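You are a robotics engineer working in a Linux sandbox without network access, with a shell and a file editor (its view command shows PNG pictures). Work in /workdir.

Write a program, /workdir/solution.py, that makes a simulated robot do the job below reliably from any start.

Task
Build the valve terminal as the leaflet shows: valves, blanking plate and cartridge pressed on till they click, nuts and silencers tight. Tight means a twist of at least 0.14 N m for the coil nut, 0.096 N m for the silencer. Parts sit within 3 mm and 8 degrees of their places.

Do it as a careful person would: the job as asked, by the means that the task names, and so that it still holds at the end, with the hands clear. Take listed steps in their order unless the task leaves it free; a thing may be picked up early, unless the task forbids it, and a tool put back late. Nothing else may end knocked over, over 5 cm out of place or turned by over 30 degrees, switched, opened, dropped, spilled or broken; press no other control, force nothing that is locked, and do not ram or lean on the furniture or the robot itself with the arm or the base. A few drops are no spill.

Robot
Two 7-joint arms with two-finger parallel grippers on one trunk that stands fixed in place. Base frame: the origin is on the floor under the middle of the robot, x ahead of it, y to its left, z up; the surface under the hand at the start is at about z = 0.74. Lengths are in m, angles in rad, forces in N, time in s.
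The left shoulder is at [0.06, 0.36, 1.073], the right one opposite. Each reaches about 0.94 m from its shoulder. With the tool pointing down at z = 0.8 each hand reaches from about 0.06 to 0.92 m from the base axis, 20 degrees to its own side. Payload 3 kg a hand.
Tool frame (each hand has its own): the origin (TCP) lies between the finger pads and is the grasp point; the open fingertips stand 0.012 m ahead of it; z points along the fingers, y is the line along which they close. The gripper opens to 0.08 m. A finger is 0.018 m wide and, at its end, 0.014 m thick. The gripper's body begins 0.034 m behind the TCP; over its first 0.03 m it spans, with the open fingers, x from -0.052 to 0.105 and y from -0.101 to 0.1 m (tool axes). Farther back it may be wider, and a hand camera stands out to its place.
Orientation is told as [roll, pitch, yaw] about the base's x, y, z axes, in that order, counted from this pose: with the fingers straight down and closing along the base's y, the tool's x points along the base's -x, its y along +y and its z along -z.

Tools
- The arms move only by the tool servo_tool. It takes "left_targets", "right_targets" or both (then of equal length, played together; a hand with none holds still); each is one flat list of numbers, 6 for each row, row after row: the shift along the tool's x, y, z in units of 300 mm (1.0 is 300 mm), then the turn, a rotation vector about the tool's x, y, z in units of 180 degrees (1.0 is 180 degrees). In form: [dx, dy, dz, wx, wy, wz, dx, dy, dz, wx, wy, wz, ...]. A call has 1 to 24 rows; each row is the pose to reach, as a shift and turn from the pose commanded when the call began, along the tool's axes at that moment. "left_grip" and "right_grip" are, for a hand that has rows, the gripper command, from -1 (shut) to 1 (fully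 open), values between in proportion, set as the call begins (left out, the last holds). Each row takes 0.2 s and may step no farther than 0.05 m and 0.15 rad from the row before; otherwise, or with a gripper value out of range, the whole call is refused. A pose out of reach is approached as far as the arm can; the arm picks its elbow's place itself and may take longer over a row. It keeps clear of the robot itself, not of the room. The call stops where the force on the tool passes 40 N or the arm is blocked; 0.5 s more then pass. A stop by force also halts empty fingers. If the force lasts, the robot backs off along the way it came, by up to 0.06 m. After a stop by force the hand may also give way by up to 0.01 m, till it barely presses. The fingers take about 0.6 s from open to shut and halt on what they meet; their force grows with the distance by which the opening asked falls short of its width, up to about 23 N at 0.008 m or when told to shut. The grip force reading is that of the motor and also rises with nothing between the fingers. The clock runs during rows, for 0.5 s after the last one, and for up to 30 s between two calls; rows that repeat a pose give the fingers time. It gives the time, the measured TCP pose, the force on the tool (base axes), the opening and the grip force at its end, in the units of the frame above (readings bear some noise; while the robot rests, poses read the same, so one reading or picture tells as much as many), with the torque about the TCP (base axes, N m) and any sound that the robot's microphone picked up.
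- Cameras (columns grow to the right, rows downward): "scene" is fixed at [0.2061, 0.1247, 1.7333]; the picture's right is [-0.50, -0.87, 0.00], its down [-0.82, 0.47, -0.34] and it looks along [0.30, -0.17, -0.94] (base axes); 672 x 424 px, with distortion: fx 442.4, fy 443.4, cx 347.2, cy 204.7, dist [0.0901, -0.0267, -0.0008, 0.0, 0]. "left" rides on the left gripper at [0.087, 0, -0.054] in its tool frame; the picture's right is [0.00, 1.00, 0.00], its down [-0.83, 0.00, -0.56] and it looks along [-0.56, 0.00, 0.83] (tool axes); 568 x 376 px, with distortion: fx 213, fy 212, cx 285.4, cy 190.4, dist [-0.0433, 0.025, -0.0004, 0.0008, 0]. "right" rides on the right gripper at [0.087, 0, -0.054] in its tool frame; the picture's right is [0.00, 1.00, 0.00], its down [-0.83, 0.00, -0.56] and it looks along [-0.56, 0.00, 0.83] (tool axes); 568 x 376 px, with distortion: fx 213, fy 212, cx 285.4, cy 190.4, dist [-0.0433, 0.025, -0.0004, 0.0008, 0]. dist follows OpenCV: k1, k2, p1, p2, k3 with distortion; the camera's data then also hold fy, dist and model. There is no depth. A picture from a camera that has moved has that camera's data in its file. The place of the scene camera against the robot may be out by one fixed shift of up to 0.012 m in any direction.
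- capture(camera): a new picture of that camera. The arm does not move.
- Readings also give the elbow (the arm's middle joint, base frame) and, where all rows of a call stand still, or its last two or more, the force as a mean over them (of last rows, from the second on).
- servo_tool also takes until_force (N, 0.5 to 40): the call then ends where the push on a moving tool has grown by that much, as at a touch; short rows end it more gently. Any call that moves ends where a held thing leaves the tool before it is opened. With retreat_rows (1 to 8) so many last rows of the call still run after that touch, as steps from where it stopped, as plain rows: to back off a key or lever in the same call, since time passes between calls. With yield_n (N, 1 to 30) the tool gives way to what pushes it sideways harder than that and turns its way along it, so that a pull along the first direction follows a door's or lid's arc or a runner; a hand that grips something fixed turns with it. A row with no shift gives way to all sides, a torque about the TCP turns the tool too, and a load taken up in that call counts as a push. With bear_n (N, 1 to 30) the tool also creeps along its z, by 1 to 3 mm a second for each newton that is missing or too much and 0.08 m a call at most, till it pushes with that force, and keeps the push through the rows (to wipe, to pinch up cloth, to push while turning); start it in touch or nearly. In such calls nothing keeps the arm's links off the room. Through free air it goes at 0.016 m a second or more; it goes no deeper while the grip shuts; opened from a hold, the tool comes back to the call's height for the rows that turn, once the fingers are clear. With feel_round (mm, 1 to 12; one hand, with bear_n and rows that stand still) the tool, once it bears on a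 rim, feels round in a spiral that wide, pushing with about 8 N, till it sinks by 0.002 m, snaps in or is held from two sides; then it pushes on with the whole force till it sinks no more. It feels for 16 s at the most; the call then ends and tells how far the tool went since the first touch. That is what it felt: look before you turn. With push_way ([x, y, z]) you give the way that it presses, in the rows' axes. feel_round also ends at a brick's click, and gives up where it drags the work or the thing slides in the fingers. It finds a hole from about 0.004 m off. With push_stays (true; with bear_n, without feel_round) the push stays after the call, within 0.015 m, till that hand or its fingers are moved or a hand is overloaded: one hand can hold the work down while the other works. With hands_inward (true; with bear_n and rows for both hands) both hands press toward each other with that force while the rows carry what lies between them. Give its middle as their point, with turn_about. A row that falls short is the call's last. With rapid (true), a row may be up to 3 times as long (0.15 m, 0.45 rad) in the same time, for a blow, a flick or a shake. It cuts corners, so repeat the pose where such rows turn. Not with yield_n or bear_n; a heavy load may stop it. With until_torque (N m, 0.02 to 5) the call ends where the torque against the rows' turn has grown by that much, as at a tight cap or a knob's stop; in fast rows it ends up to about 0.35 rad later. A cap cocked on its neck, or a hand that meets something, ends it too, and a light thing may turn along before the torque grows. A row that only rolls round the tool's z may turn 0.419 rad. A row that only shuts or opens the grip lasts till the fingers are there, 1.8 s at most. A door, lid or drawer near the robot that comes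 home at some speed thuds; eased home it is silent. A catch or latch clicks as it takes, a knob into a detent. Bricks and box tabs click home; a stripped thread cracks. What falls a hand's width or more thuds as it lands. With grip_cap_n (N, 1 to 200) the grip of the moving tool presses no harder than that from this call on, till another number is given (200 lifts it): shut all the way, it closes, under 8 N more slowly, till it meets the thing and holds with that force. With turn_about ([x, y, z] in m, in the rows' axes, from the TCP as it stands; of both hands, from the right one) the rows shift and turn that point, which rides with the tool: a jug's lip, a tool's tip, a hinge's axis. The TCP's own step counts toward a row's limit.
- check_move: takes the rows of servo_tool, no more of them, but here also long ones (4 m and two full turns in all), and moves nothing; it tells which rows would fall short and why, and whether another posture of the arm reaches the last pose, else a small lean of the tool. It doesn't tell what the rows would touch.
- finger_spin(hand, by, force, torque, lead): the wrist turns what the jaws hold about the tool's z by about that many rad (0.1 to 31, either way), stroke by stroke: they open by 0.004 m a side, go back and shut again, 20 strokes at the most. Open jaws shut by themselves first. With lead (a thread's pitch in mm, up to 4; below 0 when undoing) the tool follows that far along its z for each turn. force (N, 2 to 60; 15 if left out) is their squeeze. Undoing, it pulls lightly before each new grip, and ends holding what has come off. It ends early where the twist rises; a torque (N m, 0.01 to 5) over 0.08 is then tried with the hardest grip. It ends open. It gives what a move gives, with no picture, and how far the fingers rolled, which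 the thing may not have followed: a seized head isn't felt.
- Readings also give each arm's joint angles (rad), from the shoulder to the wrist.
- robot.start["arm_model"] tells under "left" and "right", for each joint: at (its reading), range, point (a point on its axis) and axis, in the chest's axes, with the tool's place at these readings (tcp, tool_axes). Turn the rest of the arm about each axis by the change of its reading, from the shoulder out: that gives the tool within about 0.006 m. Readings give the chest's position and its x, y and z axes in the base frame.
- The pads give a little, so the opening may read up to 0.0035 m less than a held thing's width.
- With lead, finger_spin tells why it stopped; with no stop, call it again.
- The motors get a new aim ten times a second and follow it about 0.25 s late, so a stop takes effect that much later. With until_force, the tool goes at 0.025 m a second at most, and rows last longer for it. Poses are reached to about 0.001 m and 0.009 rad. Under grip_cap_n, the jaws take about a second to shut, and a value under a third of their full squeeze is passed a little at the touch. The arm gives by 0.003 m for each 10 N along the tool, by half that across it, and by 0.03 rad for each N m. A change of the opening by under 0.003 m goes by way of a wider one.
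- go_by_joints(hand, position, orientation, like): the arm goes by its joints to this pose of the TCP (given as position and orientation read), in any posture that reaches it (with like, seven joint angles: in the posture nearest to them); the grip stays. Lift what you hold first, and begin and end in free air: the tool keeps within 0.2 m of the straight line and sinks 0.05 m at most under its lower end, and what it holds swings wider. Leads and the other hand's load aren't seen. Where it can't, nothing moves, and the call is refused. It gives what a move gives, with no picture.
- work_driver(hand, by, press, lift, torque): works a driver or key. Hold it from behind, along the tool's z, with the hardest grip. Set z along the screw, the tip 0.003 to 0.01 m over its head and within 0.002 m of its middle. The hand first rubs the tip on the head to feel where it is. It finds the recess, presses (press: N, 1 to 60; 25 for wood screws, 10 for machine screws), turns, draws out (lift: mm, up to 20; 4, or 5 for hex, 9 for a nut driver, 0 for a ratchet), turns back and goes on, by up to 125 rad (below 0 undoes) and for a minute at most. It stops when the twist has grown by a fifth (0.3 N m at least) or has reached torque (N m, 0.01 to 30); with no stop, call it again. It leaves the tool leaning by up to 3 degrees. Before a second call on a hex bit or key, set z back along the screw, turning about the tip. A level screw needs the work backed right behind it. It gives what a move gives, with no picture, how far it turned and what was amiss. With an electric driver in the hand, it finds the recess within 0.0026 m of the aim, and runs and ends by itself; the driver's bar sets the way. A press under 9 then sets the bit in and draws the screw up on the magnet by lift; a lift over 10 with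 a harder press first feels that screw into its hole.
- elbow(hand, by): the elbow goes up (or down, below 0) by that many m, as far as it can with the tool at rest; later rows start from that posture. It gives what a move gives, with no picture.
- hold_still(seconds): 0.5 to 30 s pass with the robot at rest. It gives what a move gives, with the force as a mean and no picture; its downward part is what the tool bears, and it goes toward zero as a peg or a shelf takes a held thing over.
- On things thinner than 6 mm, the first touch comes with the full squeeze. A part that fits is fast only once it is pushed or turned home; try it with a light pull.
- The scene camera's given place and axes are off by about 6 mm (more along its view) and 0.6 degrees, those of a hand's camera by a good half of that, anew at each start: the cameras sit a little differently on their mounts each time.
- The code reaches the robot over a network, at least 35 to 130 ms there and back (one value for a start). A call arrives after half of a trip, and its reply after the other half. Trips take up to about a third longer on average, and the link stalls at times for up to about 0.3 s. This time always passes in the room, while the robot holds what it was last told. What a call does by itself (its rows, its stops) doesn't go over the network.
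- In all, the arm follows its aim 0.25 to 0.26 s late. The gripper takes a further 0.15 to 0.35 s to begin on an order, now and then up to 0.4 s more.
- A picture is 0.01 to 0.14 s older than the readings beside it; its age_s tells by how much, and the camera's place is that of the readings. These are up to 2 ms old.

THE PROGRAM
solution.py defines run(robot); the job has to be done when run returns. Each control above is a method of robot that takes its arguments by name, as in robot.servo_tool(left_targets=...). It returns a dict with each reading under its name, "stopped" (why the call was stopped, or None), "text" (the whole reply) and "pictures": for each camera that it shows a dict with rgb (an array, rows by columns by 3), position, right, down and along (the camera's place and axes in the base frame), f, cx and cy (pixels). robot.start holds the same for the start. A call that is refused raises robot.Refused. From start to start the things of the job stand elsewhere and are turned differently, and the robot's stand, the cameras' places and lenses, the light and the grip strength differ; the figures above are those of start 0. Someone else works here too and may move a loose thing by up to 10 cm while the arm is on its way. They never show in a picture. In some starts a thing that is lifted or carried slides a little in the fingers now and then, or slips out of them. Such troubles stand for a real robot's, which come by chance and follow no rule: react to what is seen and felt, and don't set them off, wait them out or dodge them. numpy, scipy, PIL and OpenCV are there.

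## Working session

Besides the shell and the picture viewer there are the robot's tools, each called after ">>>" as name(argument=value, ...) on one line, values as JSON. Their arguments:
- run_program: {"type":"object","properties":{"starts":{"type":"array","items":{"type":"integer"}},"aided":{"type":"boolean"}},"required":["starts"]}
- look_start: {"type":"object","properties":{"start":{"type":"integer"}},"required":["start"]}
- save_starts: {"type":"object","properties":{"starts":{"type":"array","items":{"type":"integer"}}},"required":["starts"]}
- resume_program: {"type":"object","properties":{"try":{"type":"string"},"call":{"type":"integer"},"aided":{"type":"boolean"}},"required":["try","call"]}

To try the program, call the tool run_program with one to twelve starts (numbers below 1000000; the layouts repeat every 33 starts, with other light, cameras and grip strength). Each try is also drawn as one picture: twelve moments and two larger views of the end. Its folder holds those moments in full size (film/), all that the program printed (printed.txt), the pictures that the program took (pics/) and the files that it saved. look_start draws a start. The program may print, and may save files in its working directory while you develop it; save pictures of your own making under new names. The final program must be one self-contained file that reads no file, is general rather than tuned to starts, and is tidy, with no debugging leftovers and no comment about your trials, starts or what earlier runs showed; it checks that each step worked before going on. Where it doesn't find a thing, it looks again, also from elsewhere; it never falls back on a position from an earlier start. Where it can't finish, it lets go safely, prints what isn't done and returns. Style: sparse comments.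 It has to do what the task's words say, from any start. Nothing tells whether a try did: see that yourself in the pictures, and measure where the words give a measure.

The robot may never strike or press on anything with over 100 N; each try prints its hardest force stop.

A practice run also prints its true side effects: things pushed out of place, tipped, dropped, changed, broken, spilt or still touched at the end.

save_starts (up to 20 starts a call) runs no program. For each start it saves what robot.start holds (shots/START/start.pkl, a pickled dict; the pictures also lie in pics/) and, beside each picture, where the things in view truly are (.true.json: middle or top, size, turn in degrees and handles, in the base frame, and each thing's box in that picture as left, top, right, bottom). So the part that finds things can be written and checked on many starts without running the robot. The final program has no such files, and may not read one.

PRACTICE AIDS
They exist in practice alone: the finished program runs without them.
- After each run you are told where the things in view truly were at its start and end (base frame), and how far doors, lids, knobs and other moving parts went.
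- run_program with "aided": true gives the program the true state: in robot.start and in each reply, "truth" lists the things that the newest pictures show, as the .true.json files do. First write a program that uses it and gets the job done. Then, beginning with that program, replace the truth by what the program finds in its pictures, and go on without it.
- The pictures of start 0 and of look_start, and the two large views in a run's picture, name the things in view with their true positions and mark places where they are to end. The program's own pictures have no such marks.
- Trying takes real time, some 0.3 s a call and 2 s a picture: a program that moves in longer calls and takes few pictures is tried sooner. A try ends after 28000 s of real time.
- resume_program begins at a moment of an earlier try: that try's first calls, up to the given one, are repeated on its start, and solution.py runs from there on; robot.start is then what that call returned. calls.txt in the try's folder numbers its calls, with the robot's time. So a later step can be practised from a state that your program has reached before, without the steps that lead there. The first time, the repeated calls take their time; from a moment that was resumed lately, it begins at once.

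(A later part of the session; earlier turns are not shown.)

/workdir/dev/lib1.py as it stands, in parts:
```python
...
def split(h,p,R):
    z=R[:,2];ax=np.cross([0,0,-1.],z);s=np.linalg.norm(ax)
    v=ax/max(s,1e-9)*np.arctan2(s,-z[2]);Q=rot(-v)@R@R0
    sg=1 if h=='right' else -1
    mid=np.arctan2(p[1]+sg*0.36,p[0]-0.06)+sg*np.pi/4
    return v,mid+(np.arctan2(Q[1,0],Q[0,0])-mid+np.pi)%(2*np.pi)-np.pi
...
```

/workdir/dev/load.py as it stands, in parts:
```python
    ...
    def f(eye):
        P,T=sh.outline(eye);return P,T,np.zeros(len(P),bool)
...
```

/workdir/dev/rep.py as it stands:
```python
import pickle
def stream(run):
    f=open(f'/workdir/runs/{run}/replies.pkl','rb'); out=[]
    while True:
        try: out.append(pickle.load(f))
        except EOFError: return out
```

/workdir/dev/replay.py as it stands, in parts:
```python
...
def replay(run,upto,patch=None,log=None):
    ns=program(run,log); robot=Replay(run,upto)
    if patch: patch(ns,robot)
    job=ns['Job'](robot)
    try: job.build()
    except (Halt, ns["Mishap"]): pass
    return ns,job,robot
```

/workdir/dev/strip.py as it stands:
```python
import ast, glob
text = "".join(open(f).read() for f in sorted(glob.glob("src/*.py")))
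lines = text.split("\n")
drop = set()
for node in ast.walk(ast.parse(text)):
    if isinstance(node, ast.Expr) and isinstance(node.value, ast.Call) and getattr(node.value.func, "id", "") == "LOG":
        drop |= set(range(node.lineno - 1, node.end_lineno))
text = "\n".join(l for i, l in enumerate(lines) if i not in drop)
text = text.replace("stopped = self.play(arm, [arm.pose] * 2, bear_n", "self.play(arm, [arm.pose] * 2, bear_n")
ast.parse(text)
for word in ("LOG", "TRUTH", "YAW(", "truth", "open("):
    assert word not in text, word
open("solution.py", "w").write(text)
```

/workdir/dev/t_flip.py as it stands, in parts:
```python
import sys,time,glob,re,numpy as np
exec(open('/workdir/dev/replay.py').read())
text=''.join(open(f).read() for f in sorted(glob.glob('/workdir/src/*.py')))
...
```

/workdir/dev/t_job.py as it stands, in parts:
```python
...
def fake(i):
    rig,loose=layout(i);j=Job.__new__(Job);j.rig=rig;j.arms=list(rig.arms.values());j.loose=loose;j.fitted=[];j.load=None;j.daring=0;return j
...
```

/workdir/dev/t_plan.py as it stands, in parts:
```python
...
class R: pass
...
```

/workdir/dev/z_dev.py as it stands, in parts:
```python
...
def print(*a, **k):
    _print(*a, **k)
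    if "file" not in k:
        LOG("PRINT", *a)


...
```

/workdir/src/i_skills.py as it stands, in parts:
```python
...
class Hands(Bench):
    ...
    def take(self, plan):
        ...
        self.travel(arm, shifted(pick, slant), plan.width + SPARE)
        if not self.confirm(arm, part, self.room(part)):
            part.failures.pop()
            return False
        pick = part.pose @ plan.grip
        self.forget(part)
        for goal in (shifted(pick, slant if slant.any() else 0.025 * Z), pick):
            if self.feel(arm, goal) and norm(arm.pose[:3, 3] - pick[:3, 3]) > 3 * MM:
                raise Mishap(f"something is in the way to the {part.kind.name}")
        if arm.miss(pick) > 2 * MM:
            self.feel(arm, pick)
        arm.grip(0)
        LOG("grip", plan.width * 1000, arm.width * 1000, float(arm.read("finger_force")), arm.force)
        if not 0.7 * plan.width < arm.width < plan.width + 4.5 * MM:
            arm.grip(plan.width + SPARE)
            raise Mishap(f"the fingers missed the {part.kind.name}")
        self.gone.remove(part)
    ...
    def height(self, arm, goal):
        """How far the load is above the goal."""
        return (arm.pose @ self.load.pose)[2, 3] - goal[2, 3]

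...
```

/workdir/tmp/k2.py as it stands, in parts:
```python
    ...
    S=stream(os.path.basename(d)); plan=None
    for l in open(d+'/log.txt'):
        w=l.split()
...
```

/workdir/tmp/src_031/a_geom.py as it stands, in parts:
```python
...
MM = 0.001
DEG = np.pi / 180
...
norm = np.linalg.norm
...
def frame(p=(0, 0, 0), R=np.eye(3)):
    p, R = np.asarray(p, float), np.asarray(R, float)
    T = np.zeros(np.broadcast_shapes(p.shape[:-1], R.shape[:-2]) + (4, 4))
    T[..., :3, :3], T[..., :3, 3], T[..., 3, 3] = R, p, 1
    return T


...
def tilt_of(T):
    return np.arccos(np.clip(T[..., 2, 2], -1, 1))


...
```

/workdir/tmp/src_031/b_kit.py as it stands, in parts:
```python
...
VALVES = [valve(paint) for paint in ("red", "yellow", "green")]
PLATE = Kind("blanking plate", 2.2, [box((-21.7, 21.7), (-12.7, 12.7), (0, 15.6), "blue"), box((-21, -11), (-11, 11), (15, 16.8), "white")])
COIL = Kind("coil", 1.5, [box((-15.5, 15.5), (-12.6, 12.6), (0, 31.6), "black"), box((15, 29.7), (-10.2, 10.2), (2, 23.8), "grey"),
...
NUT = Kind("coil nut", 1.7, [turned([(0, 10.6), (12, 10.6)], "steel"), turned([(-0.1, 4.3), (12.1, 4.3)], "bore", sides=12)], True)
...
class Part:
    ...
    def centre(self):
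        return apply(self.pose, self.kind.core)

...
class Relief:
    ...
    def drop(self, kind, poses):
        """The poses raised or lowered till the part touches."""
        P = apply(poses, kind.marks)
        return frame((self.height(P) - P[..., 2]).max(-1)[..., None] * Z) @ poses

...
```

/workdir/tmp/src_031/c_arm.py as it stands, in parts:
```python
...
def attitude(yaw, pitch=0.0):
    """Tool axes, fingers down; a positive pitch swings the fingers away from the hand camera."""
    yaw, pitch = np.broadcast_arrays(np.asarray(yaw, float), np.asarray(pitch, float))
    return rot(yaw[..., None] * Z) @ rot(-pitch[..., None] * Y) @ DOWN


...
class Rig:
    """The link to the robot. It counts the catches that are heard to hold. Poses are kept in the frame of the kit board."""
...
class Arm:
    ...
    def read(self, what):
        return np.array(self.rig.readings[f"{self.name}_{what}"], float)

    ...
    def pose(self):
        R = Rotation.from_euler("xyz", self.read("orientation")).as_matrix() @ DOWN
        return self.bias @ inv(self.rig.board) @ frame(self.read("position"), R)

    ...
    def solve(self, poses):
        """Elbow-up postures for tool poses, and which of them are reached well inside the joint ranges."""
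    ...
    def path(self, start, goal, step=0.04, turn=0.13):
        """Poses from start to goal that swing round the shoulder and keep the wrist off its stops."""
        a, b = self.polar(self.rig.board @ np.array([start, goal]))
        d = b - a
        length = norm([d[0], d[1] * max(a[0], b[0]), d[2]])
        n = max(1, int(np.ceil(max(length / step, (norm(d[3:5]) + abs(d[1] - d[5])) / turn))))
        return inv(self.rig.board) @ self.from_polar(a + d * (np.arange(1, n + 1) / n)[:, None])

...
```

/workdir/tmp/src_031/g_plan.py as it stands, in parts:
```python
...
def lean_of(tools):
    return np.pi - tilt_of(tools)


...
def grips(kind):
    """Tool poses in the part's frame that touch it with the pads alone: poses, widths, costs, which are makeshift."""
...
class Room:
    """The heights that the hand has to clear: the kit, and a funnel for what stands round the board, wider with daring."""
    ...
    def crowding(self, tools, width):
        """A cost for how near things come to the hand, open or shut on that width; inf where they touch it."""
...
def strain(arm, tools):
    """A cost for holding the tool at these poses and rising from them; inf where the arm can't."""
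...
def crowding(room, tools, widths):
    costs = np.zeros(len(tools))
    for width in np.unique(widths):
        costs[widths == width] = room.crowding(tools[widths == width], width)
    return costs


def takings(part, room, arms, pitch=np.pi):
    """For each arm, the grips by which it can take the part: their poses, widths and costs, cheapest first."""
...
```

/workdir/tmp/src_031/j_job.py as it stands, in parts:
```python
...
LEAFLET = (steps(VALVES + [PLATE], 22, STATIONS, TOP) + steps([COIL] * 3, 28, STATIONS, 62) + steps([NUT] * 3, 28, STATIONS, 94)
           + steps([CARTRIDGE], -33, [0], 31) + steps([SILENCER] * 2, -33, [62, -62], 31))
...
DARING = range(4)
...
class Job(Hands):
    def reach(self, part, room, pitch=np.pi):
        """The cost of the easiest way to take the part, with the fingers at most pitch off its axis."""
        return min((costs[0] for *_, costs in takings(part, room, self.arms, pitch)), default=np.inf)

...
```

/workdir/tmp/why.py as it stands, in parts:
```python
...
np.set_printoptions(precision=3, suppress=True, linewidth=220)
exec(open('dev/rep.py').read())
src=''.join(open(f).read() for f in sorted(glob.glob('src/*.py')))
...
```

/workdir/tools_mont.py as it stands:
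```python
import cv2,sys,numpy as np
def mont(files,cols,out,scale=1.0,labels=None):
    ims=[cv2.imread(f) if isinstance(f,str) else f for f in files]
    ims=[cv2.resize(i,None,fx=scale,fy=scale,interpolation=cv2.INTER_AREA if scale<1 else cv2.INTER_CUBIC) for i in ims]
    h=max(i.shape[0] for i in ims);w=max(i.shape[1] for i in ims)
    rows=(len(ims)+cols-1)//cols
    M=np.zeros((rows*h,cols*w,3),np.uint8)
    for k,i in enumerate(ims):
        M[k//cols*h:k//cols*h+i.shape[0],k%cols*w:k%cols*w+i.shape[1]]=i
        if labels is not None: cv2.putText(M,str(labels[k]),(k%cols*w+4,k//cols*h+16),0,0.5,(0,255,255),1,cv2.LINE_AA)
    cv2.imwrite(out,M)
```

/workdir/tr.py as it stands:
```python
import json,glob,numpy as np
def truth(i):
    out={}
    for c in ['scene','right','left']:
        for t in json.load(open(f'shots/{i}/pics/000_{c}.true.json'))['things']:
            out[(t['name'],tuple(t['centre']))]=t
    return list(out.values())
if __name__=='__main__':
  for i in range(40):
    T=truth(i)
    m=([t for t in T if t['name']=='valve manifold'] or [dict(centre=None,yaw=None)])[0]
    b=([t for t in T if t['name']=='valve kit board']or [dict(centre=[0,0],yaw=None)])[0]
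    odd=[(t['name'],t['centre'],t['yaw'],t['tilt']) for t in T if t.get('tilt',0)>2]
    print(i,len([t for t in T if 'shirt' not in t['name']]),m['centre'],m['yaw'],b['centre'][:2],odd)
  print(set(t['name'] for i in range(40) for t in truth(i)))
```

View /workdir/tmp/m3.png

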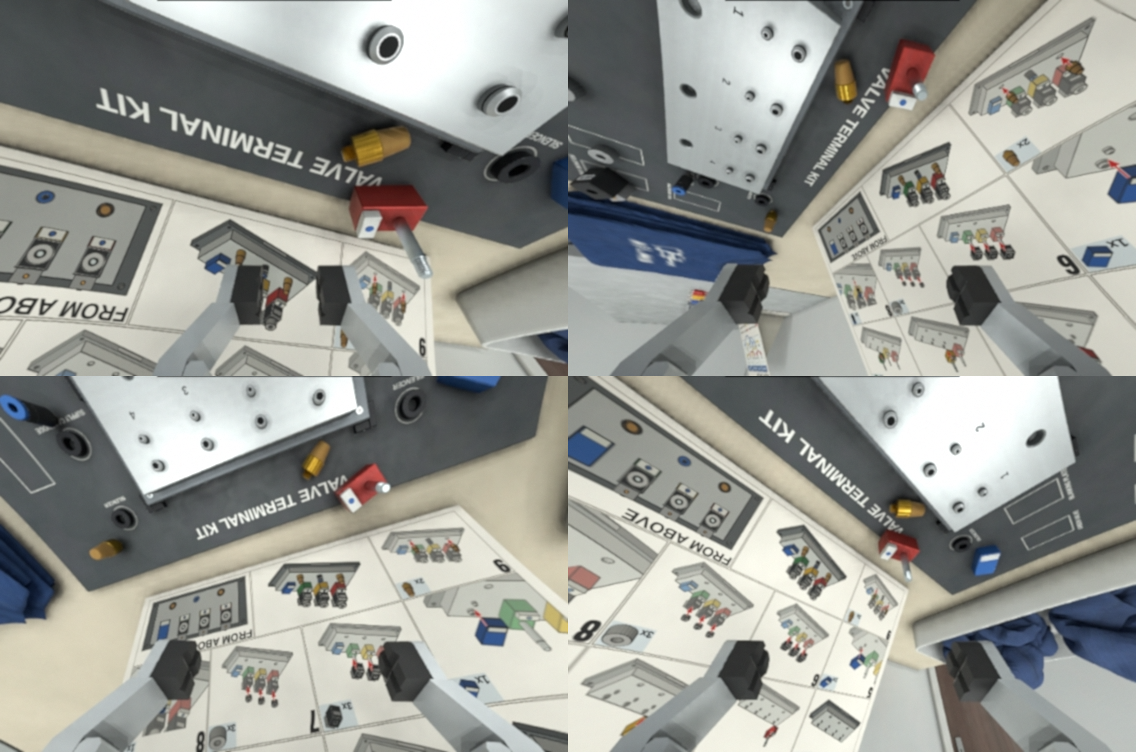

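```bash
cd /workdir && cat > tmp/why2.py <<'E'
import sys,pickle,time; exec(open('dev/replay.py').read())
np.set_printoptions(precision=1, suppress=True, linewidth=220)
for run,upto in (('035_start2032',22),('035_start2030',31)):
    ns,job,robot=replay(run,upto); globals().update(ns)
    todo=LEAFLET
    pickle.dump((job.rig.board,[(p.kind.name,p.pose) for p in job.loose]),open(f'tmp/{run}.pkl','wb'))
    for part in job.loose:
        if part.centre[0]<0.055: continue
        last = max(k for k, step in enumerate(todo) if step.kind is part.kind)
        later = [other for other in job.loose if other is not part and any(step.kind is other.kind for step in todo[last:])]
        out=[]
        for job.daring in DARING:
            room=Room(todo[:last] + later, job.daring)
            out.append('%.1f/%.1f(%s)'%(job.reach(part,job.room(part)),job.reach(part,room),[len(c) for *_,c in takings(part,room,job.arms)]))
        print(run,part.kind.name,part.centre*1000,tilt_of(part.pose)/DEG,*out)
E
python3 tmp/why2.py; nproc; cat dev/t_plan.py | head -60
```

```text
<function run at 0x7f4ea21b6f20> green valve [119.8  46.   11.8] 0.00013559688849747138 1.3/1.6([46]) 1.2/1.5([49]) 1.2/1.5([49]) 1.2/1.5([49])
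<function run at 0x7f4ea21b6f20> coil [  91.5 -240.    15.8] 7.326054504032967e-05 3.5/3.5([15]) 1.7/1.7([108]) 0.7/0.7([151]) 0.7/0.7([151])
<function run at 0x7f4ea21b6f20> coil nut [ 99.9 -86.    6. ] 4.962915045107227e-05 1.7/inf([]) 1.7/2.9([9]) 0.8/1.2([25]) 0.8/1.2([30])
<function run at 0x7f4ea21b6f20> coil nut [111.7 128.9   6. ] 4.038087610637673e-05 inf/inf([]) inf/inf([]) inf/inf([]) inf/inf([])
2
exec(open('dev/load.py').read())
from tr import truth
STEPS=([(k,frame(np.array([22,y,38])*MM)) for k,y in zip(VALVES+[PLATE],STATIONS)]+[(COIL,frame(np.array([28,y,62])*MM)) for y in STATIONS[:3]]
 +[(NUT,frame(np.array([28,y,94])*MM)) for y in STATIONS[:3]]+[(CARTRIDGE,frame(np.array([-33,0,31])*MM))]+[(SILENCER,frame(np.array([-33,y,31])*MM)) for y in (62,-62)])
class R: pass
def layout(i):
    r=R();r.start=pickle.load(open(f'shots/{i}/start.pkl','rb'));rig=Rig(r);M=man[i];rig.board=frame([M[0],M[1],0.748])
    things=truth(i)+(truth(i+33) if i+33<40 else []);parts=[];rel=Relief()
    if i in SETS: things=pickle.load(open(f'data/{i}.pkl','rb'))['things']
    for k,c,yaw,tilt in truth_parts(dict(things=things,M=M)):
        if any(norm(apply(p.pose,p.kind.shape.middle)-c)<0.01 for p in parts): continue
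        kind=KINDS[k];T=truth_pose(k,c,yaw)
        if tilt>2:
            C=np.array([nudge(T,np.r_[0,0,0,tilt*DEG*np.cos(a),tilt*DEG*np.sin(a),0],kind.shape.middle) for a in (np.arange(72)*5*DEG if tilt<80 else yaw+np.arange(4)*90*DEG)])
            D=rel.drop(kind,C);T=D[np.abs(D[:,2,3]-C[:,2,3]).argmin()]
        else: T=rel.drop(kind,T)
        parts.append(Part(kind,T))
    return rig,parts
if __name__=='__main__':
  t=time.time()
  for k in STOCK: print(k.name,len(grips(k)[0]),'%.1f'%(time.time()-t))
  print(len(PALM),len(FINGER))
  for i in eval(sys.argv[1]):
    rig,loose=layout(i);arms=list(rig.arms.values());fitted=[];t=time.time();out=[]
    for kind,goal in STEPS:
        c=[p for p in loose if p.kind is kind]
        if not c: fitted.append(Part(kind,goal));continue
        part=c[0];room=Room([p for p in loose+fitted if p is not part]);tag=''
        plan=plan_fit(part,goal,room,arms)
        if not plan:
            rests=plan_rests(part,goal[:3,3],room,arms)
            for n,r in enumerate(rests[:10]):
                plan=plan_fit(Part(kind,at_rest(kind,r.goal)),goal,room,arms)
                if plan: break
            tag='[%d°,%d rests%s]'%(tilt_of(part.pose)/DEG,len(rests),' #%d c%.1f lean%d'%(n,r.cost,tilt_of(r.goal)/DEG) if rests else ' '+str((part.centre*1000).round()))
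        if plan: arms=[plan.arm]+[a for a in arms if a is not plan.arm]
        if tag or not plan or plan.cost>2.5: out.append(kind.name[:3]+tag+('FAIL' if not plan else '%s%.1f/%d'%(plan.arm.name[0],plan.cost,lean_of(plan.grip)/DEG)))
        if kind in (NUT,SILENCER):
            for z in ((100.5,) if kind is NUT else (58,49.5)):
                a,T,ang=plan_stroke(np.r_[goal[:2,3],z*MM],0.021 if kind is NUT else 0.0186,room,arms)
                if kind is SILENCER or ang<4: out.append('<%s %.1f %d>'%(a.name[0],ang,lean_of(T)/DEG+.5) if a else '<NONE>')
        loose.remove(part);fitted.append(Part(kind,goal))
    print(i,man[i][:2],'%.0fs'%(time.time()-t),' '.join(out),flush=True)Traceback (most recent call last):
  File "/workdir/tmp/why2.py", line 4, in <module>
    ns,job,robot=replay(run,upto); globals().update(ns)
                 ~~~~~~^^^^^^^^^^
  File "<string>", line 33, in replay
  File "sol", line 1842, in build
  File "sol", line 1831, in persist
  File "sol", line 1767, in place
  File "sol", line 1415, in take
  File "sol", line 1404, in confirm
  File "sol", line 1339, in search
  File "sol", line 1310, in close_ups
  File "sol", line 1292, in snapshot
  File "sol", line 1258, in travel
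  File "sol", line 1241, in follow
  File "sol", line 1207, in play
  File "sol", line 477, in play
  File "sol", line 382, in call
  File "<string>", line 16, in call
AssertionError: (27, 'capture', 'servo_tool')
```

```bash
cd /workdir && cat dev/load.py | head -40; echo -----; cat dev/t_job.py; echo -----; wc -l dev/t_fake.py; head -12 dev/t_fake.py | cut -c1-200
```

```text
import glob,pickle,time,sys
sys.path.insert(0,'/workdir')
from tools_mont import mont
exec(compile(''.join(open(f).read() for f in sorted(glob.glob('/workdir/src/*.py'))),'/workdir/tmp/all.py','exec'))
open('/workdir/tmp/all.py','w').write(''.join(open(f).read() for f in sorted(glob.glob('/workdir/src/*.py'))))
np.set_printoptions(precision=3,suppress=True,linewidth=200)
man=pickle.load(open('/workdir/dev/man.pkl','rb'))
def start_views(st): return [View(st['pictures'][n],n,None if n=='scene' else 0.08) for n in st['pictures']]
def calibrated(i,upto=None):
    d=pickle.load(open(f'/workdir/data/{i}.pkl','rb'))
    V0=start_views(d['start']);c=Calibration(find_board(V0));V0=[v for v in V0 if v.name!='scene']
    V=[View(l['pic'],l['cam'],l['width']) for l in d['log'][:upto]]
    for v in V0+V: c.add(v)
    for v in V0+V: c.place(v)
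    return d,c,V,V0
def draw(v,P,img,col=(0,255,0),sc=1,off=(0,0)):
    for u in (v.project(P)-off+0.5)*sc-0.5: cv2.circle(img,tuple(np.round(u*8).astype(int).tolist()),6,col,-1,cv2.LINE_AA,3)
KIND={'solenoid coil':'coil','supply cartridge':'cartridge'}
KINDS={k.name:k for k in STOCK};SHAPES={k.name:k.shape for k in STOCK}
def truth_parts(d):
    out=[]
    for t in d['things']:
        k=KIND.get(t['name'],t['name'])
        if k in SHAPES: out.append((k,np.array(t['centre'])-[*d['M'][:2],0.748],(t['yaw']+90)*DEG,t['tilt']))
    return out
def truth_pose(k,c,yaw):
    R=rot(yaw*Z);return frame(c-R@SHAPES[k].middle,R)
def ol(sh):
    def f(eye):
        P,T=sh.outline(eye);return P,T,np.zeros(len(P),bool)
    return f
def crop(v,sh,T,sc=5,half=36,pts=True,size=None):
    c=v.project(apply(T,sh.middle));
    if size: 
        half=max(8,sh.radius*1.15*v.K[0,0]/((apply(T,sh.middle)-v.eye)@v.pose[:3,2]));sc=size/2/half
    off=c-half;A=np.array([[sc,0,-(off[0]-0.5)*sc-0.5],[0,sc,-(off[1]-0.5)*sc-0.5]])
    n=size or int(2*half*sc)
    img=cv2.warpAffine(v.rgb[...,::-1],A,(n,n),flags=cv2.INTER_CUBIC)
    if pts: draw(v,apply(T,sh.outline(apply(inv(T),v.eye))[0]),img,(255,0,255),sc,off)
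    return img
-----
__name__='x'
exec(open('dev/t_plan.py').read())
def LOG(*a): pass
def fake(i):
    rig,loose=layout(i);j=Job.__new__(Job);j.rig=rig;j.arms=list(rig.arms.values());j.loose=loose;j.fitted=[];j.load=None;j.daring=0;return j
if len(sys.argv)>1:
  for i in eval(sys.argv[1]):
    j=fake(i);t=time.time();out=[]
    for step in LEAFLET:
        if not any(p.kind is step.kind for p in j.loose): j.fitted.append(step);continue
        for n in range(9):
            try: plan=j.next_plan(step);fits=plan.then is None
            except Mishap: plan=None
            if j.daring: out.append('D%d'%j.daring)
            if plan is None:
                p=[p for p in j.loose if p.kind is step.kind][0];out.append('FAIL:%s%s y%d t%d'%(step.kind.name,(p.centre*1000).round(),np.arctan2(p.pose[1,0],p.pose[0,0])/DEG,tilt_of(p.pose)/DEG));j.loose.remove(p);break
            j.arms.sort(key=lambda a:a is not plan.arm);j.loose.remove(plan.part)
            nm=plan.part.kind.name.replace('coil nut','nut')[:3]
            if fits:
                if plan.cost>4: out.append('%s!%.1f/%d'%(nm,plan.cost,lean_of(plan.grip)/DEG))
                break
            out.append('%s[%d>%d c%.1f]'%(nm,tilt_of(plan.part.pose)/DEG,tilt_of(plan.goal)/DEG,plan.cost));j.loose.append(Part(plan.part.kind,at_rest(plan.part.kind,plan.goal)))
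        else: out.append('LOOP')
        j.fitted.append(step)
    print(i,'%.0fs'%(time.time()-t),' '.join(out),flush=True)
-----
42 dev/t_fake.py
"""Smoke test: recorded tour, then a kinematic stand-in with a crude world."""
import sys,inspect,time
exec(open('/workdir/dev/replay.py').read())
from scipy.spatial.transform import Rotation
src=open(sys.argv[1] if len(sys.argv)>1 else '/workdir/solution.py').read()
if 'import pickle, time, traceback' in src: src=src[:src.index('import pickle, time, traceback')]
def log(*a):
    if a[0] in('plan','screwed','prod'): print(*['%.2f'%x if isinstance(x,float) else x for x in a])
ns={'LOG':log,'TRUTH':lambda *a:None,'YAW':lambda *a:None}; exec(compile(src,'sol','exec'),ns)
np.set_printoptions(precision=1,suppress=True)
frame,rot,DOWN=ns['frame'],ns['rot'],ns['DOWN']
class Fake(Replay):
```

```bash
cd /workdir && cat > tmp/moves.py <<'E'
import sys,glob,os, numpy as np
np.set_printoptions(precision=0, suppress=True, linewidth=220)
exec(open('dev/rep.py').read())
man=pickle.load(open('dev/man.pkl','rb'))
names=('solenoid coil','red valve','yellow valve','green valve','coil nut','blanking plate','silencer','supply cartridge')
N=0
for d in sorted(glob.glob('runs/02[013]*')+glob.glob('runs/03[2345]*')+glob.glob('runs/01[56]*')):
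    run=os.path.basename(d)
    if not os.path.exists(d+'/replies.pkl'): continue
    S=stream(run)
    if not S[0].get('truth') or len(S)<300: continue
    N+=1
    M=man[int(run.split('start')[1])%33]
    for l in open(d+'/log.txt'):
        if ' doubt ' in l or 'missed' in l or 'in the way' in l:
            n=int(l.split()[0])
            def T(i): return [t for t in S[min(i,len(S)-1)][2].get('truth') or [] if t['name'] in names]
            A,B=T(n-6),T(n+4)
            ga=[a for a in A if all(np.linalg.norm(np.subtract(a['centre'],b['centre']))>0.004 for b in B)]
            gb=[b for b in B if all(np.linalg.norm(np.subtract(a['centre'],b['centre']))>0.004 for a in A)]
            f=lambda t:'%s%s t%d'%(t['name'][-8:],(np.array(t['centre'])-M)[:2]*1000,t['tilt'])
            print(run,' '.join(l.split()[2:6])[:28],'|',*map(f,ga),'->',*map(f,gb))
print(N)
E
python3 tmp/moves.py | cut -c1-200
```

```text
015_start14 doubt blanking plate 0.29 | ng plate[-126.   62.] t14 -> ng plate[-125.   59.] t0
015_start18 PRINT Mishap: something is | ->
015_start23 doubt blanking plate 0.50 | ->
015_start3 doubt silencer -0.03 0.70 | silencer[-124.  138.] t10 -> silencer[-116.  120.] t90
015_start3 doubt silencer 0.39 0.00 | ->
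015_start3 doubt silencer 0.26 0.00 | ->
015_start5 doubt coil nut 0.15 | ->
015_start5 doubt coil nut 0.07 | ->
015_start6 doubt silencer -0.13 1.35 | silencer[-84. 191.] t10 -> silencer[-67. 201.] t90
015_start6 doubt silencer 0.30 0.00 | silencer[-100.  182.] t90 -> silencer[-101.  184.] t90
015_start6 doubt silencer 0.02 1.04 | silencer[-145.  150.] t12 -> silencer[-125.  150.] t90
015_start7 PRINT Mishap: the fingers | oid coil[35. 25.] t0 ->
015_start8 PRINT Mishap: the fingers | coil nut[-85. -31.] t0 -> coil nut[-133. -115.] t0
016_start13 doubt silencer -0.00 1.46 | silencer[126.   3.] t0 -> silencer[90. 46.] t90
016_start13 doubt coil nut 1.14 | coil nut[-84. 211.] t6 -> coil nut[-85. 210.] t0
016_start13 doubt silencer 0.15 0.00 | silencer[-129.  -18.] t90 -> silencer[-128.  -18.] t90
016_start13 doubt silencer 0.35 0.00 | ->
016_start13 doubt silencer -0.04 1.48 | silencer[-125.   -9.] t13 -> silencer[-114.   10.] t90
016_start13 doubt silencer 0.32 0.00 | silencer[-120.  -20.] t90 -> silencer[-120.  -20.] t90
016_start13 doubt silencer 0.29 0.00 | silencer[-129.  -22.] t90 -> silencer[-128.  -21.] t90
016_start15 doubt coil nut 0.15 | ->
016_start15 doubt coil nut 0.40 | ->
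016_start15 doubt coil nut 0.20 | coil nut[-127.   71.] t90 -> coil nut[-126.   73.] t90
016_start18 PRINT Mishap: something is | oid coil[-206.  146.] t17 -> oid coil[-206.  151.] t17
016_start18 doubt coil 0.24 0.00 | oid coil[34. 76.] t0 -> oid coil[34. 75.] t0
016_start18 doubt coil -0.04 1.60 | oid coil[-129.   51.] t18 -> oid coil[-139.  139.] t0
016_start20 doubt coil 0.01 0.00 | oid coil[-126. -198.] t93 -> oid coil[-132. -200.] t90
020_start21 PRINT Mishap: the fingers | coil nut[121. -96.] t0 -> coil nut[ 84. -55.] t0
020_start21 doubt coil nut 0.44 | ->
020_start26 doubt red valve 0.17 | ed valve[-134.  205.] t90 -> ed valve[-134.  204.] t90
020_start26 doubt red valve 0.08 | ed valve[-98. 194.] t1 -> ed valve[-101.  194.] t0
020_start26 doubt green valve 0.33 | ow valve[23. 25.] t0 -> ow valve[22. 25.] t0
020_start28 PRINT Mishap: something is | ->
020_start30 doubt yellow valve 0.07 | ->
020_start30 PRINT Mishap: something is | en valve[-114.  200.] t0 -> en valve[-116.  198.] t0
020_start30 doubt yellow valve 0.43 | ->
020_start30 PRINT Mishap: something is | ->
020_start30 PRINT Mishap: something is | ->
020_start30 PRINT Mishap: something is | ->
020_start30 PRINT Mishap: something is | ->
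020_start30 doubt yellow valve -0.01 | ow valve[-123.   46.] t107 -> ow valve[-124.   46.] t90
020_start30 doubt yellow valve 0.13 | ow valve[-120.   21.] t7 -> ow valve[-112.   19.] t0
020_start30 doubt blanking plate -0.00 | ng plate[-125.   96.] t1 -> ng plate[-126.  149.] t0
020_start32 doubt coil 0.40 0.00 | oid coil[36. 25.] t0 -> oid coil[35. 25.] t0
021_start13 doubt silencer -0.00 0.69 | silencer[-104.  247.] t0 artridge[-33.   0.] t0 -> silencer[-95. 181.] t90 artridge[-33.   0.] t0
021_start14 doubt blanking plate 0.34 | ng plate[-122.   62.] t15 -> ng plate[-124.   59.] t0
021_start14 doubt coil 0.00 0.00 | oid coil[35. 25.] t1 -> oid coil[34. 25.] t0
021_start14 doubt coil nut -0.00 | ->
021_start14 PRINT Mishap: the fingers | coil nut[-49. 257.] t0 -> coil nut[-98. 242.] t0
021_start15 PRINT Mishap: the fingers | coil nut[-125.  -69.] t0 -> coil nut[-139.   29.] t0
021_start19 doubt red valve 0.44 | ->
021_start19 doubt red valve 0.15 | ->
021_start26 doubt red valve 0.23 | ->
021_start26 doubt red valve 0.17 | ->
021_start26 doubt red valve 0.20 | ->
021_start26 PRINT Mishap: something is | ->
021_start26 doubt silencer -0.00 1.72 | silencer[ -75. -193.] t0 -> silencer[  20. -192.] t90
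021_start26 doubt silencer 0.35 0.00 | silencer[ -91. -189.] t90 -> silencer[ -92. -190.] t90
021_start5 doubt coil 0.37 0.00 | ->
021_start5 doubt silencer -0.03 0.77 | silencer[-124.   59.] t13 -> silencer[-112.   40.] t90
021_start5 doubt silencer 0.37 0.00 | silencer[-122.   28.] t90 -> silencer[-121.   26.] t90
021_start5 doubt silencer 0.33 0.00 | silencer[-126.    4.] t92 -> silencer[-125.    6.] t90
021_start5 doubt silencer 0.29 0.00 | ->
023_start1035 PRINT Mishap: the fingers | coil nut[ -85. -189.] t0 -> coil nut[ -43. -230.] t0
023_start1041 PRINT Mishap: something is | ->
023_start1041 doubt coil 0.44 0.00 | oid coil[36. 24.] t0 -> oid coil[36. 25.] t0
023_start1044 doubt blanking plate 0.08 | ng plate[-129.  200.] t14 -> ng plate[-127.  201.] t0
023_start1045 doubt red valve 0.29 | ->
023_start1055 doubt coil 0.31 0.00 | oid coil[35. 25.] t0 -> oid coil[35. 26.] t0 silencer[ 108. -226.] t0
032_start2035 doubt cartridge -0.00 0.27 | artridge[  87. -111.] t0 -> artridge[110. -22.] t90
032_start2041 doubt cartridge -0.19 1.85 | artridge[100. -17.] t0 -> oid coil[-107. -189.] t0 artridge[88. 15.] t90
032_start2041 doubt cartridge 0.27 0.00 | ->
032_start2041 doubt cartridge 0.12 0.00 | ->
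032_start2041 doubt cartridge 0.83 2.54 | artridge[-127.   99.] t8 -> artridge[-129.   96.] t0
033_start2015 doubt coil -0.00 0.64 | oid coil[-92. -82.] t0 oid coil[36. 74.] t0 -> oid coil[-95.  14.] t0 oid coil[35. 75.] t0
033_start2017 doubt coil -0.00 0.82 | oid coil[-118.  144.] t0 oid coil[36. 75.] t1 -> oid coil[-53. 214.] t0 oid coil[36. 75.] t0
033_start2018 doubt coil 0.11 1.55 | ->
033_start2019 PRINT Mishap: the fingers | ng plate[-126.   41.] t0 -> ng plate[-159.  100.] t0
033_start2019 doubt silencer 0.36 0.00 | silencer[-129.  220.] t90 -> silencer[-131.  223.] t90
033_start2021 doubt coil 0.37 0.72 | oid coil[36. 25.] t0 -> oid coil[34. 25.] t0
034_start1048 doubt silencer -0.02 0.85 | silencer[ 92. 104.] t0 -> silencer[108. 168.] t90
034_start31 doubt coil 0.39 0.00 | -> coil nut[  42. -217.] t0
035_start2026 doubt silencer -0.00 1.60 | silencer[-104.  247.] t0 silencer[-125.  -11.] t2 -> silencer[-108.  191.] t101 silencer[-124.   -9.] t0
035_start2026 doubt silencer -0.01 1.38 | silencer[-125.  100.] t19 -> silencer[-124.   83.] t90
035_start2026 doubt silencer 0.22 1.94 | silencer[-123.  -71.] t9 -> silencer[-131.  -67.] t0
035_start2027 doubt yellow valve 1.08 | ow valve[-83. 190.] t10 -> ow valve[-87. 187.] t0
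035_start2027 doubt blanking plate 0.37 | ng plate[-123.   59.] t14 -> ng plate[-125.   59.] t0
035_start2027 doubt coil 0.76 3.21 | oid coil[36. 76.] t0 -> oid coil[35. 75.] t0
035_start2030 doubt silencer -0.00 0.59 | silencer[116.  23.] t0 -> silencer[77. 63.] t90
035_start2031 PRINT Mishap: something is | ->
035_start2034 doubt blanking plate 0.10 | ng plate[-130.  200.] t14 -> ng plate[-129.  199.] t0
87
```

```bash
cd /workdir && cat > tmp/why3.py <<'E'
import sys; sys.argv=sys.argv[:1]
exec(open('dev/t_job.py').read())
board,parts=pickle.load(open('tmp/'+[f for f in __import__('os').listdir('tmp') if f.startswith('<function')][0],'rb'))
j=fake(19); j.rng=np.random.default_rng(0); j.rig.board=board; j.loose=[Part(KINDS[k],T) for k,T in parts]
nut=[p for p in j.loose if p.kind is NUT and p.centre[1]>0.1][0]
print([(p.kind.name,(p.centre*1000).round()) for p in j.loose if norm(p.centre-nut.centre)<0.2])
for j.daring in range(4):
    print(j.daring,j.reach(nut,j.room(nut)),j.reach(nut,j.room(nut,*[p for p in j.loose if p.kind is VALVES[2]])),j.reach(nut,Room([],j.daring)))
    room=Room([],j.daring)
    poses,widths,costs,mk=grips(NUT)
    tools=nut.pose@poses
    keep=(lean_of(tools)<66*DEG)&(abs(tools[:,2,1])<0.7)
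    cr=crowding(room,tools[keep],widths[keep]); T=tools[keep][np.isfinite(cr)]
    print(len(T),sorted({(round(np.arctan2(-t[1,0],-t[0,0])/DEG),round(np.arcsin(t[2,0])/DEG)) for t in T}))
    print([(a.name,np.isfinite(strain(a,T)).sum()) for a in j.arms])
# map of where an upright nut can be reached on the bare board
for i in (19,8,4):
  j=fake(i)
  room=Room([],3); print('layout',i,man[i])
  for x in (135,125,115,105,95,85,75,70):
    print(x,''.join('#' if room.relief.height(np.array([[x-10,y,0],[x,y+10,0],[x,y-10,0]])*MM).max()>0 else (lambda c:'X' if np.isinf(c) else str(min(9,int(c))))(j.reach(Part(NUT,room.relief.drop(NUT,frame(np.array([x,y,0])*MM))),room)) for y in range(-260,261,20)))
E
time python3 tmp/why3.py; rm tmp/\<function*
```

```text
[('green valve', array([120.,  46.,  12.])), ('blanking plate', array([  0., 204.,   8.])), ('coil nut', array([112., 129.,   6.]))]
0 inf inf inf
71 [(-21, -15), (-21, -8), (-21, 0), (-21, 7), (-6, -15), (-6, -8), (-6, 0), (-6, 7), (-6, 15), (9, 0), (9, 7), (9, 15), (24, 0), (174, 23), (174, 30)]
[('left', np.int64(0)), ('right', np.int64(0))]
1 inf inf inf
125 [(-171, 15), (-156, 15), (-156, 23), (-141, 15), (-126, 30), (-36, -8), (-36, 0), (-21, -15), (-21, -8), (-21, 0), (-21, 7), (-21, 15), (-21, 22), (-6, -15), (-6, -8), (-6, 0), (-6, 7), (-6, 15), (-6, 22), (9, 0), (9, 7), (9, 15), (9, 22), (24, 0), (24, 7), (24, 15), (39, 0), (159, 15), (174, 15), (174, 23), (174, 30)]
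[('left', np.int64(0)), ('right', np.int64(0))]
2 inf inf inf
269 [(-171, 8), (-171, 15), (-156, 8), (-156, 15), (-156, 23), (-141, 0), (-141, 8), (-141, 15), (-126, 0), (-126, 8), (-126, 15), (-126, 23), (-126, 30), (-111, 15), (-111, 23), (-111, 30), (-66, -23), (-66, -15), (-51, -15), (-51, -8), (-51, 0), (-51, 7), (-36, -8), (-36, 0), (-36, 7), (-36, 15), (-21, -15), (-21, -8), (-21, 0), (-21, 7), (-21, 15), (-21, 22), (-21, 30), (-6, -15), (-6, -8), (-6, 0), (-6, 7), (-6, 15), (-6, 22), (-6, 30), (9, 0), (9, 7), (9, 15), (9, 22), (9, 30), (24, 0), (24, 7), (24, 15), (24, 22), (24, 30), (39, 0), (39, 7), (39, 15), (54, 0), (114, 15), (114, 23), (114, 30), (114, 38), (114, 45), (114, 53), (129, -7), (129, 0), (129, 8), (129, 15), (144, 0), (144, 8), (159, 8), (159, 15), (174, 8), (174, 15), (174, 23), (174, 30)]
[('left', np.int64(0)), ('right', np.int64(0))]
3 inf inf inf
590 [(-171, 0), (-171, 8), (-171, 15), (-156, 0), (-156, 8), (-156, 15), (-156, 23), (-141, -7), (-141, 0), (-141, 8), (-141, 15), (-126, -15), (-126, -7), (-126, 0), (-126, 8), (-126, 15), (-126, 23), (-126, 30), (-111, -15), (-111, -7), (-111, 0), (-111, 8), (-111, 15), (-111, 23), (-111, 30), (-96, -22), (-96, -15), (-96, -7), (-96, 0), (-96, 8), (-96, 15), (-81, -22), (-81, -15), (-81, -7), (-81, 0), (-81, 7), (-81, 15), (-66, -23), (-66, -15), (-66, -8), (-66, 0), (-66, 7), (-51, -15), (-51, -8), (-51, 0), (-51, 7), (-51, 15), (-51, 22), (-36, -8), (-36, 0), (-36, 7), (-36, 15), (-36, 22), (-36, 30), (-21, -15), (-21, -8), (-21, 0), (-21, 7), (-21, 15), (-21, 22), (-21, 30), (-6, -15), (-6, -8), (-6, 0), (-6, 7), (-6, 15), (-6, 22), (-6, 30), (9, 0), (9, 7), (9, 15), (9, 22), (9, 30), (24, 0), (24, 7), (24, 15), (24, 22), (24, 30), (39, 0), (39, 7), (39, 15), (39, 22), (39, 30), (54, 0), (54, 7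), (54, 15), (69, 0), (69, 7), (69, 15), (84, -15), (84, -8), (84, 0), (84, 7), (84, 15), (84, 22), (99, -15), (99, -7), (99, 0), (99, 7), (99, 15), (99, 22), (99, 30), (99, 37), (99, 45), (99, 52), (114, -15), (114, -7), (114, 0), (114, 8), (114, 15), (114, 23), (114, 30), (114, 38), (114, 45), (114, 53), (129, -22), (129, -15), (129, -7), (129, 0), (129, 8), (129, 15), (144, -7), (144, 0), (144, 8), (159, 0), (159, 8), (159, 15), (174, 0), (174, 8), (174, 15), (174, 23), (174, 30)]
[('left', np.int64(0)), ('right', np.int64(0))]
layout 19 [ 0.741 -0.14   0.77 ]
135 221111111111122222XXXX5234X
125 1100000011111123344XX52224X
115 1000000000001111XXXXX221244
105 00000000000010211XXX2211124
95 000000000001111123XX4211114
85 00000120000001111321X311111
75 00001#3#221111111X3#X#11101
70 00000#3#XX2222222X2#X#11000
layout 8 [0.791 0.01  0.77 ]
135 XXX3XXXXXXXXXXXXXXXXXX533XX
125 X43235XXXXXXXXXXXXXXX32224X
115 X422224XXXXXXXXXXXXX2222244
105 4421122XXXXXXXXXXXXX2111234
95 4211122XXXXXXXXXXXXX3111124
85 411113XXXXXXXXXXXXXXX111112
75 11111#X#XXXXXXXXXXX#X#11111
70 11111#X#XXXXXXXXXX3#X#11111
layout 4 [ 0.491 -0.04   0.77 ]
135 210000000000000000000000012
125 100000000000000000000000001
115 000000000000000000000000000
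105 000000000000000000000000000
95 000000000000000000000000000
85 000000100000000000001000000
75 00000#2#21000000012#2#00000
70 00000#2#XX1111111X0#2#00000
real	2m41.172s
user	2m40.347s
sys	0m0.313s
```

```bash
cd /workdir && grep -h "plan coil nut" runs/0{16,21}_start19/log.txt runs/023_start1052/log.txt | grep "\[11[0-9]\." | cut -c1-150; cat > tmp/why4.py <<'E'
import sys; sys.argv=sys.argv[:1]
exec(open('dev/t_job.py').read())
import os
starts={}
for d in sorted(glob.glob('runs/0[23]*/replies.pkl')):
    try: s=pickle.load(open(d,'rb'))
    except EOFError: continue
    s.pop('pictures'); starts[int(d.split('start')[1].split('/')[0])]=s
pickle.dump(starts,open('tmp/starts.pkl','wb'))
C=np.array([[*s['chest position'],s['chest axes'][0][1]] for s in starts.values()]); print(len(C),C.min(0),C.max(0))
for n in (19,1052,2032):
    r=R(); r.start=starts[n]; rig=Rig(r); rig.board=frame([0.741,-0.14,0.748])
    for a in rig.arms.values():
        print(n,a.name,a.shoulder,a.range[3],end=' ')
        for pitch in (15,22.5,26,30):
            b=np.arctan2(-0.011-a.shoulder[1],0.793)
            d=np.arange(-40,41)*MM
            T=frame(np.array([112,129,6.5])*MM+d[:,None]*[np.cos(b),np.sin(b),0],attitude(b+np.pi,-pitch*DEG))@frame(-8*MM*Z)
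            q,f=a.solve(T); print(pitch,(d[f].max()*1000 if f.any() else None),end='; ')
        print(q[f][-1])
E
python3 tmp/why4.py
```

```text
  23   34.2 plan coil nut -0.16 0 right 6.18 [111.58 128.94   6.  ] 0.00 30.00 [-126.26    0.73    2.55]
  23   38.3 plan coil nut -0.16 0 right 6.18 [111.54 128.92   6.  ] 0.00 30.00 [-126.26    0.73    2.55]
61 [-0.    -0.     1.073  0.   ] [0.    0.    1.073 0.   ]
19 left [0.06  0.36  1.073] [0.105 3.037] 15 -36.00000000000001; 22.5 -17.0; 26 -10.0; 30 -2.0; [ 0.438  1.409  0.     0.755  0.     0.455 -3.142]
19 right [ 0.06  -0.36   1.073] [0.105 3.037] 15 -27.0; 22.5 -8.0; 26 0.0; 30 7.0; [ 0.414  1.407  0.     0.758 -0.     0.453 -3.141]
1052 left [0.06  0.36  1.073] [0.105 3.037] 15 -36.00000000000001; 22.5 -17.0; 26 -10.0; 30 -2.0; [ 0.438  1.409  0.     0.753  0.     0.455 -3.142]
1052 right [ 0.06  -0.36   1.073] [0.105 3.037] 15 -26.000000000000004; 22.5 -8.0; 26 0.0; 30 7.0; [ 0.414  1.405  0.     0.761 -0.     0.452 -3.141]
2032 left [0.06  0.36  1.073] [0.105 3.037] 15 -36.00000000000001; 22.5 -17.0; 26 -10.0; 30 -2.0; [ 0.438  1.409  0.     0.752  0.     0.456 -3.142]
2032 right [ 0.06  -0.36   1.073] [0.105 3.037] 15 -26.000000000000004; 22.5 -8.0; 26 0.0; 30 7.0; [ 0.414  1.405  0.     0.761 -0.     0.452 -3.141]
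```

```bash
cd /workdir; ls; wc -l src/*.py; cat dev/build.sh; cat dev/ed.py
```

```text
__pycache__
data
dev
pics
runs
shots
solution.py
src
start0
tmp
tools_mont.py
tr.py
  168 src/a_geom.py
  173 src/b_kit.py
  179 src/c_arm.py
  114 src/d_camera.py
   84 src/e_board.py
  190 src/f_find.py
  248 src/g_plan.py
  202 src/h_bench.py
  292 src/i_skills.py
  211 src/j_job.py
 1861 total
#!/bin/bash
cd /workdir
if [ "$1" = final ]; then python3 dev/strip.py; else cat src/*.py dev/z_dev.py > solution.py; fi
python3 -m py_compile solution.py && wc -l solution.py
def sub(f,a,b,n=1):
    f='/workdir/src/'+f if '/' not in f else f
    s=open(f).read(); assert s.count(a)>=1,(f,a); open(f,'w').write(s.replace(a,b,n))
```

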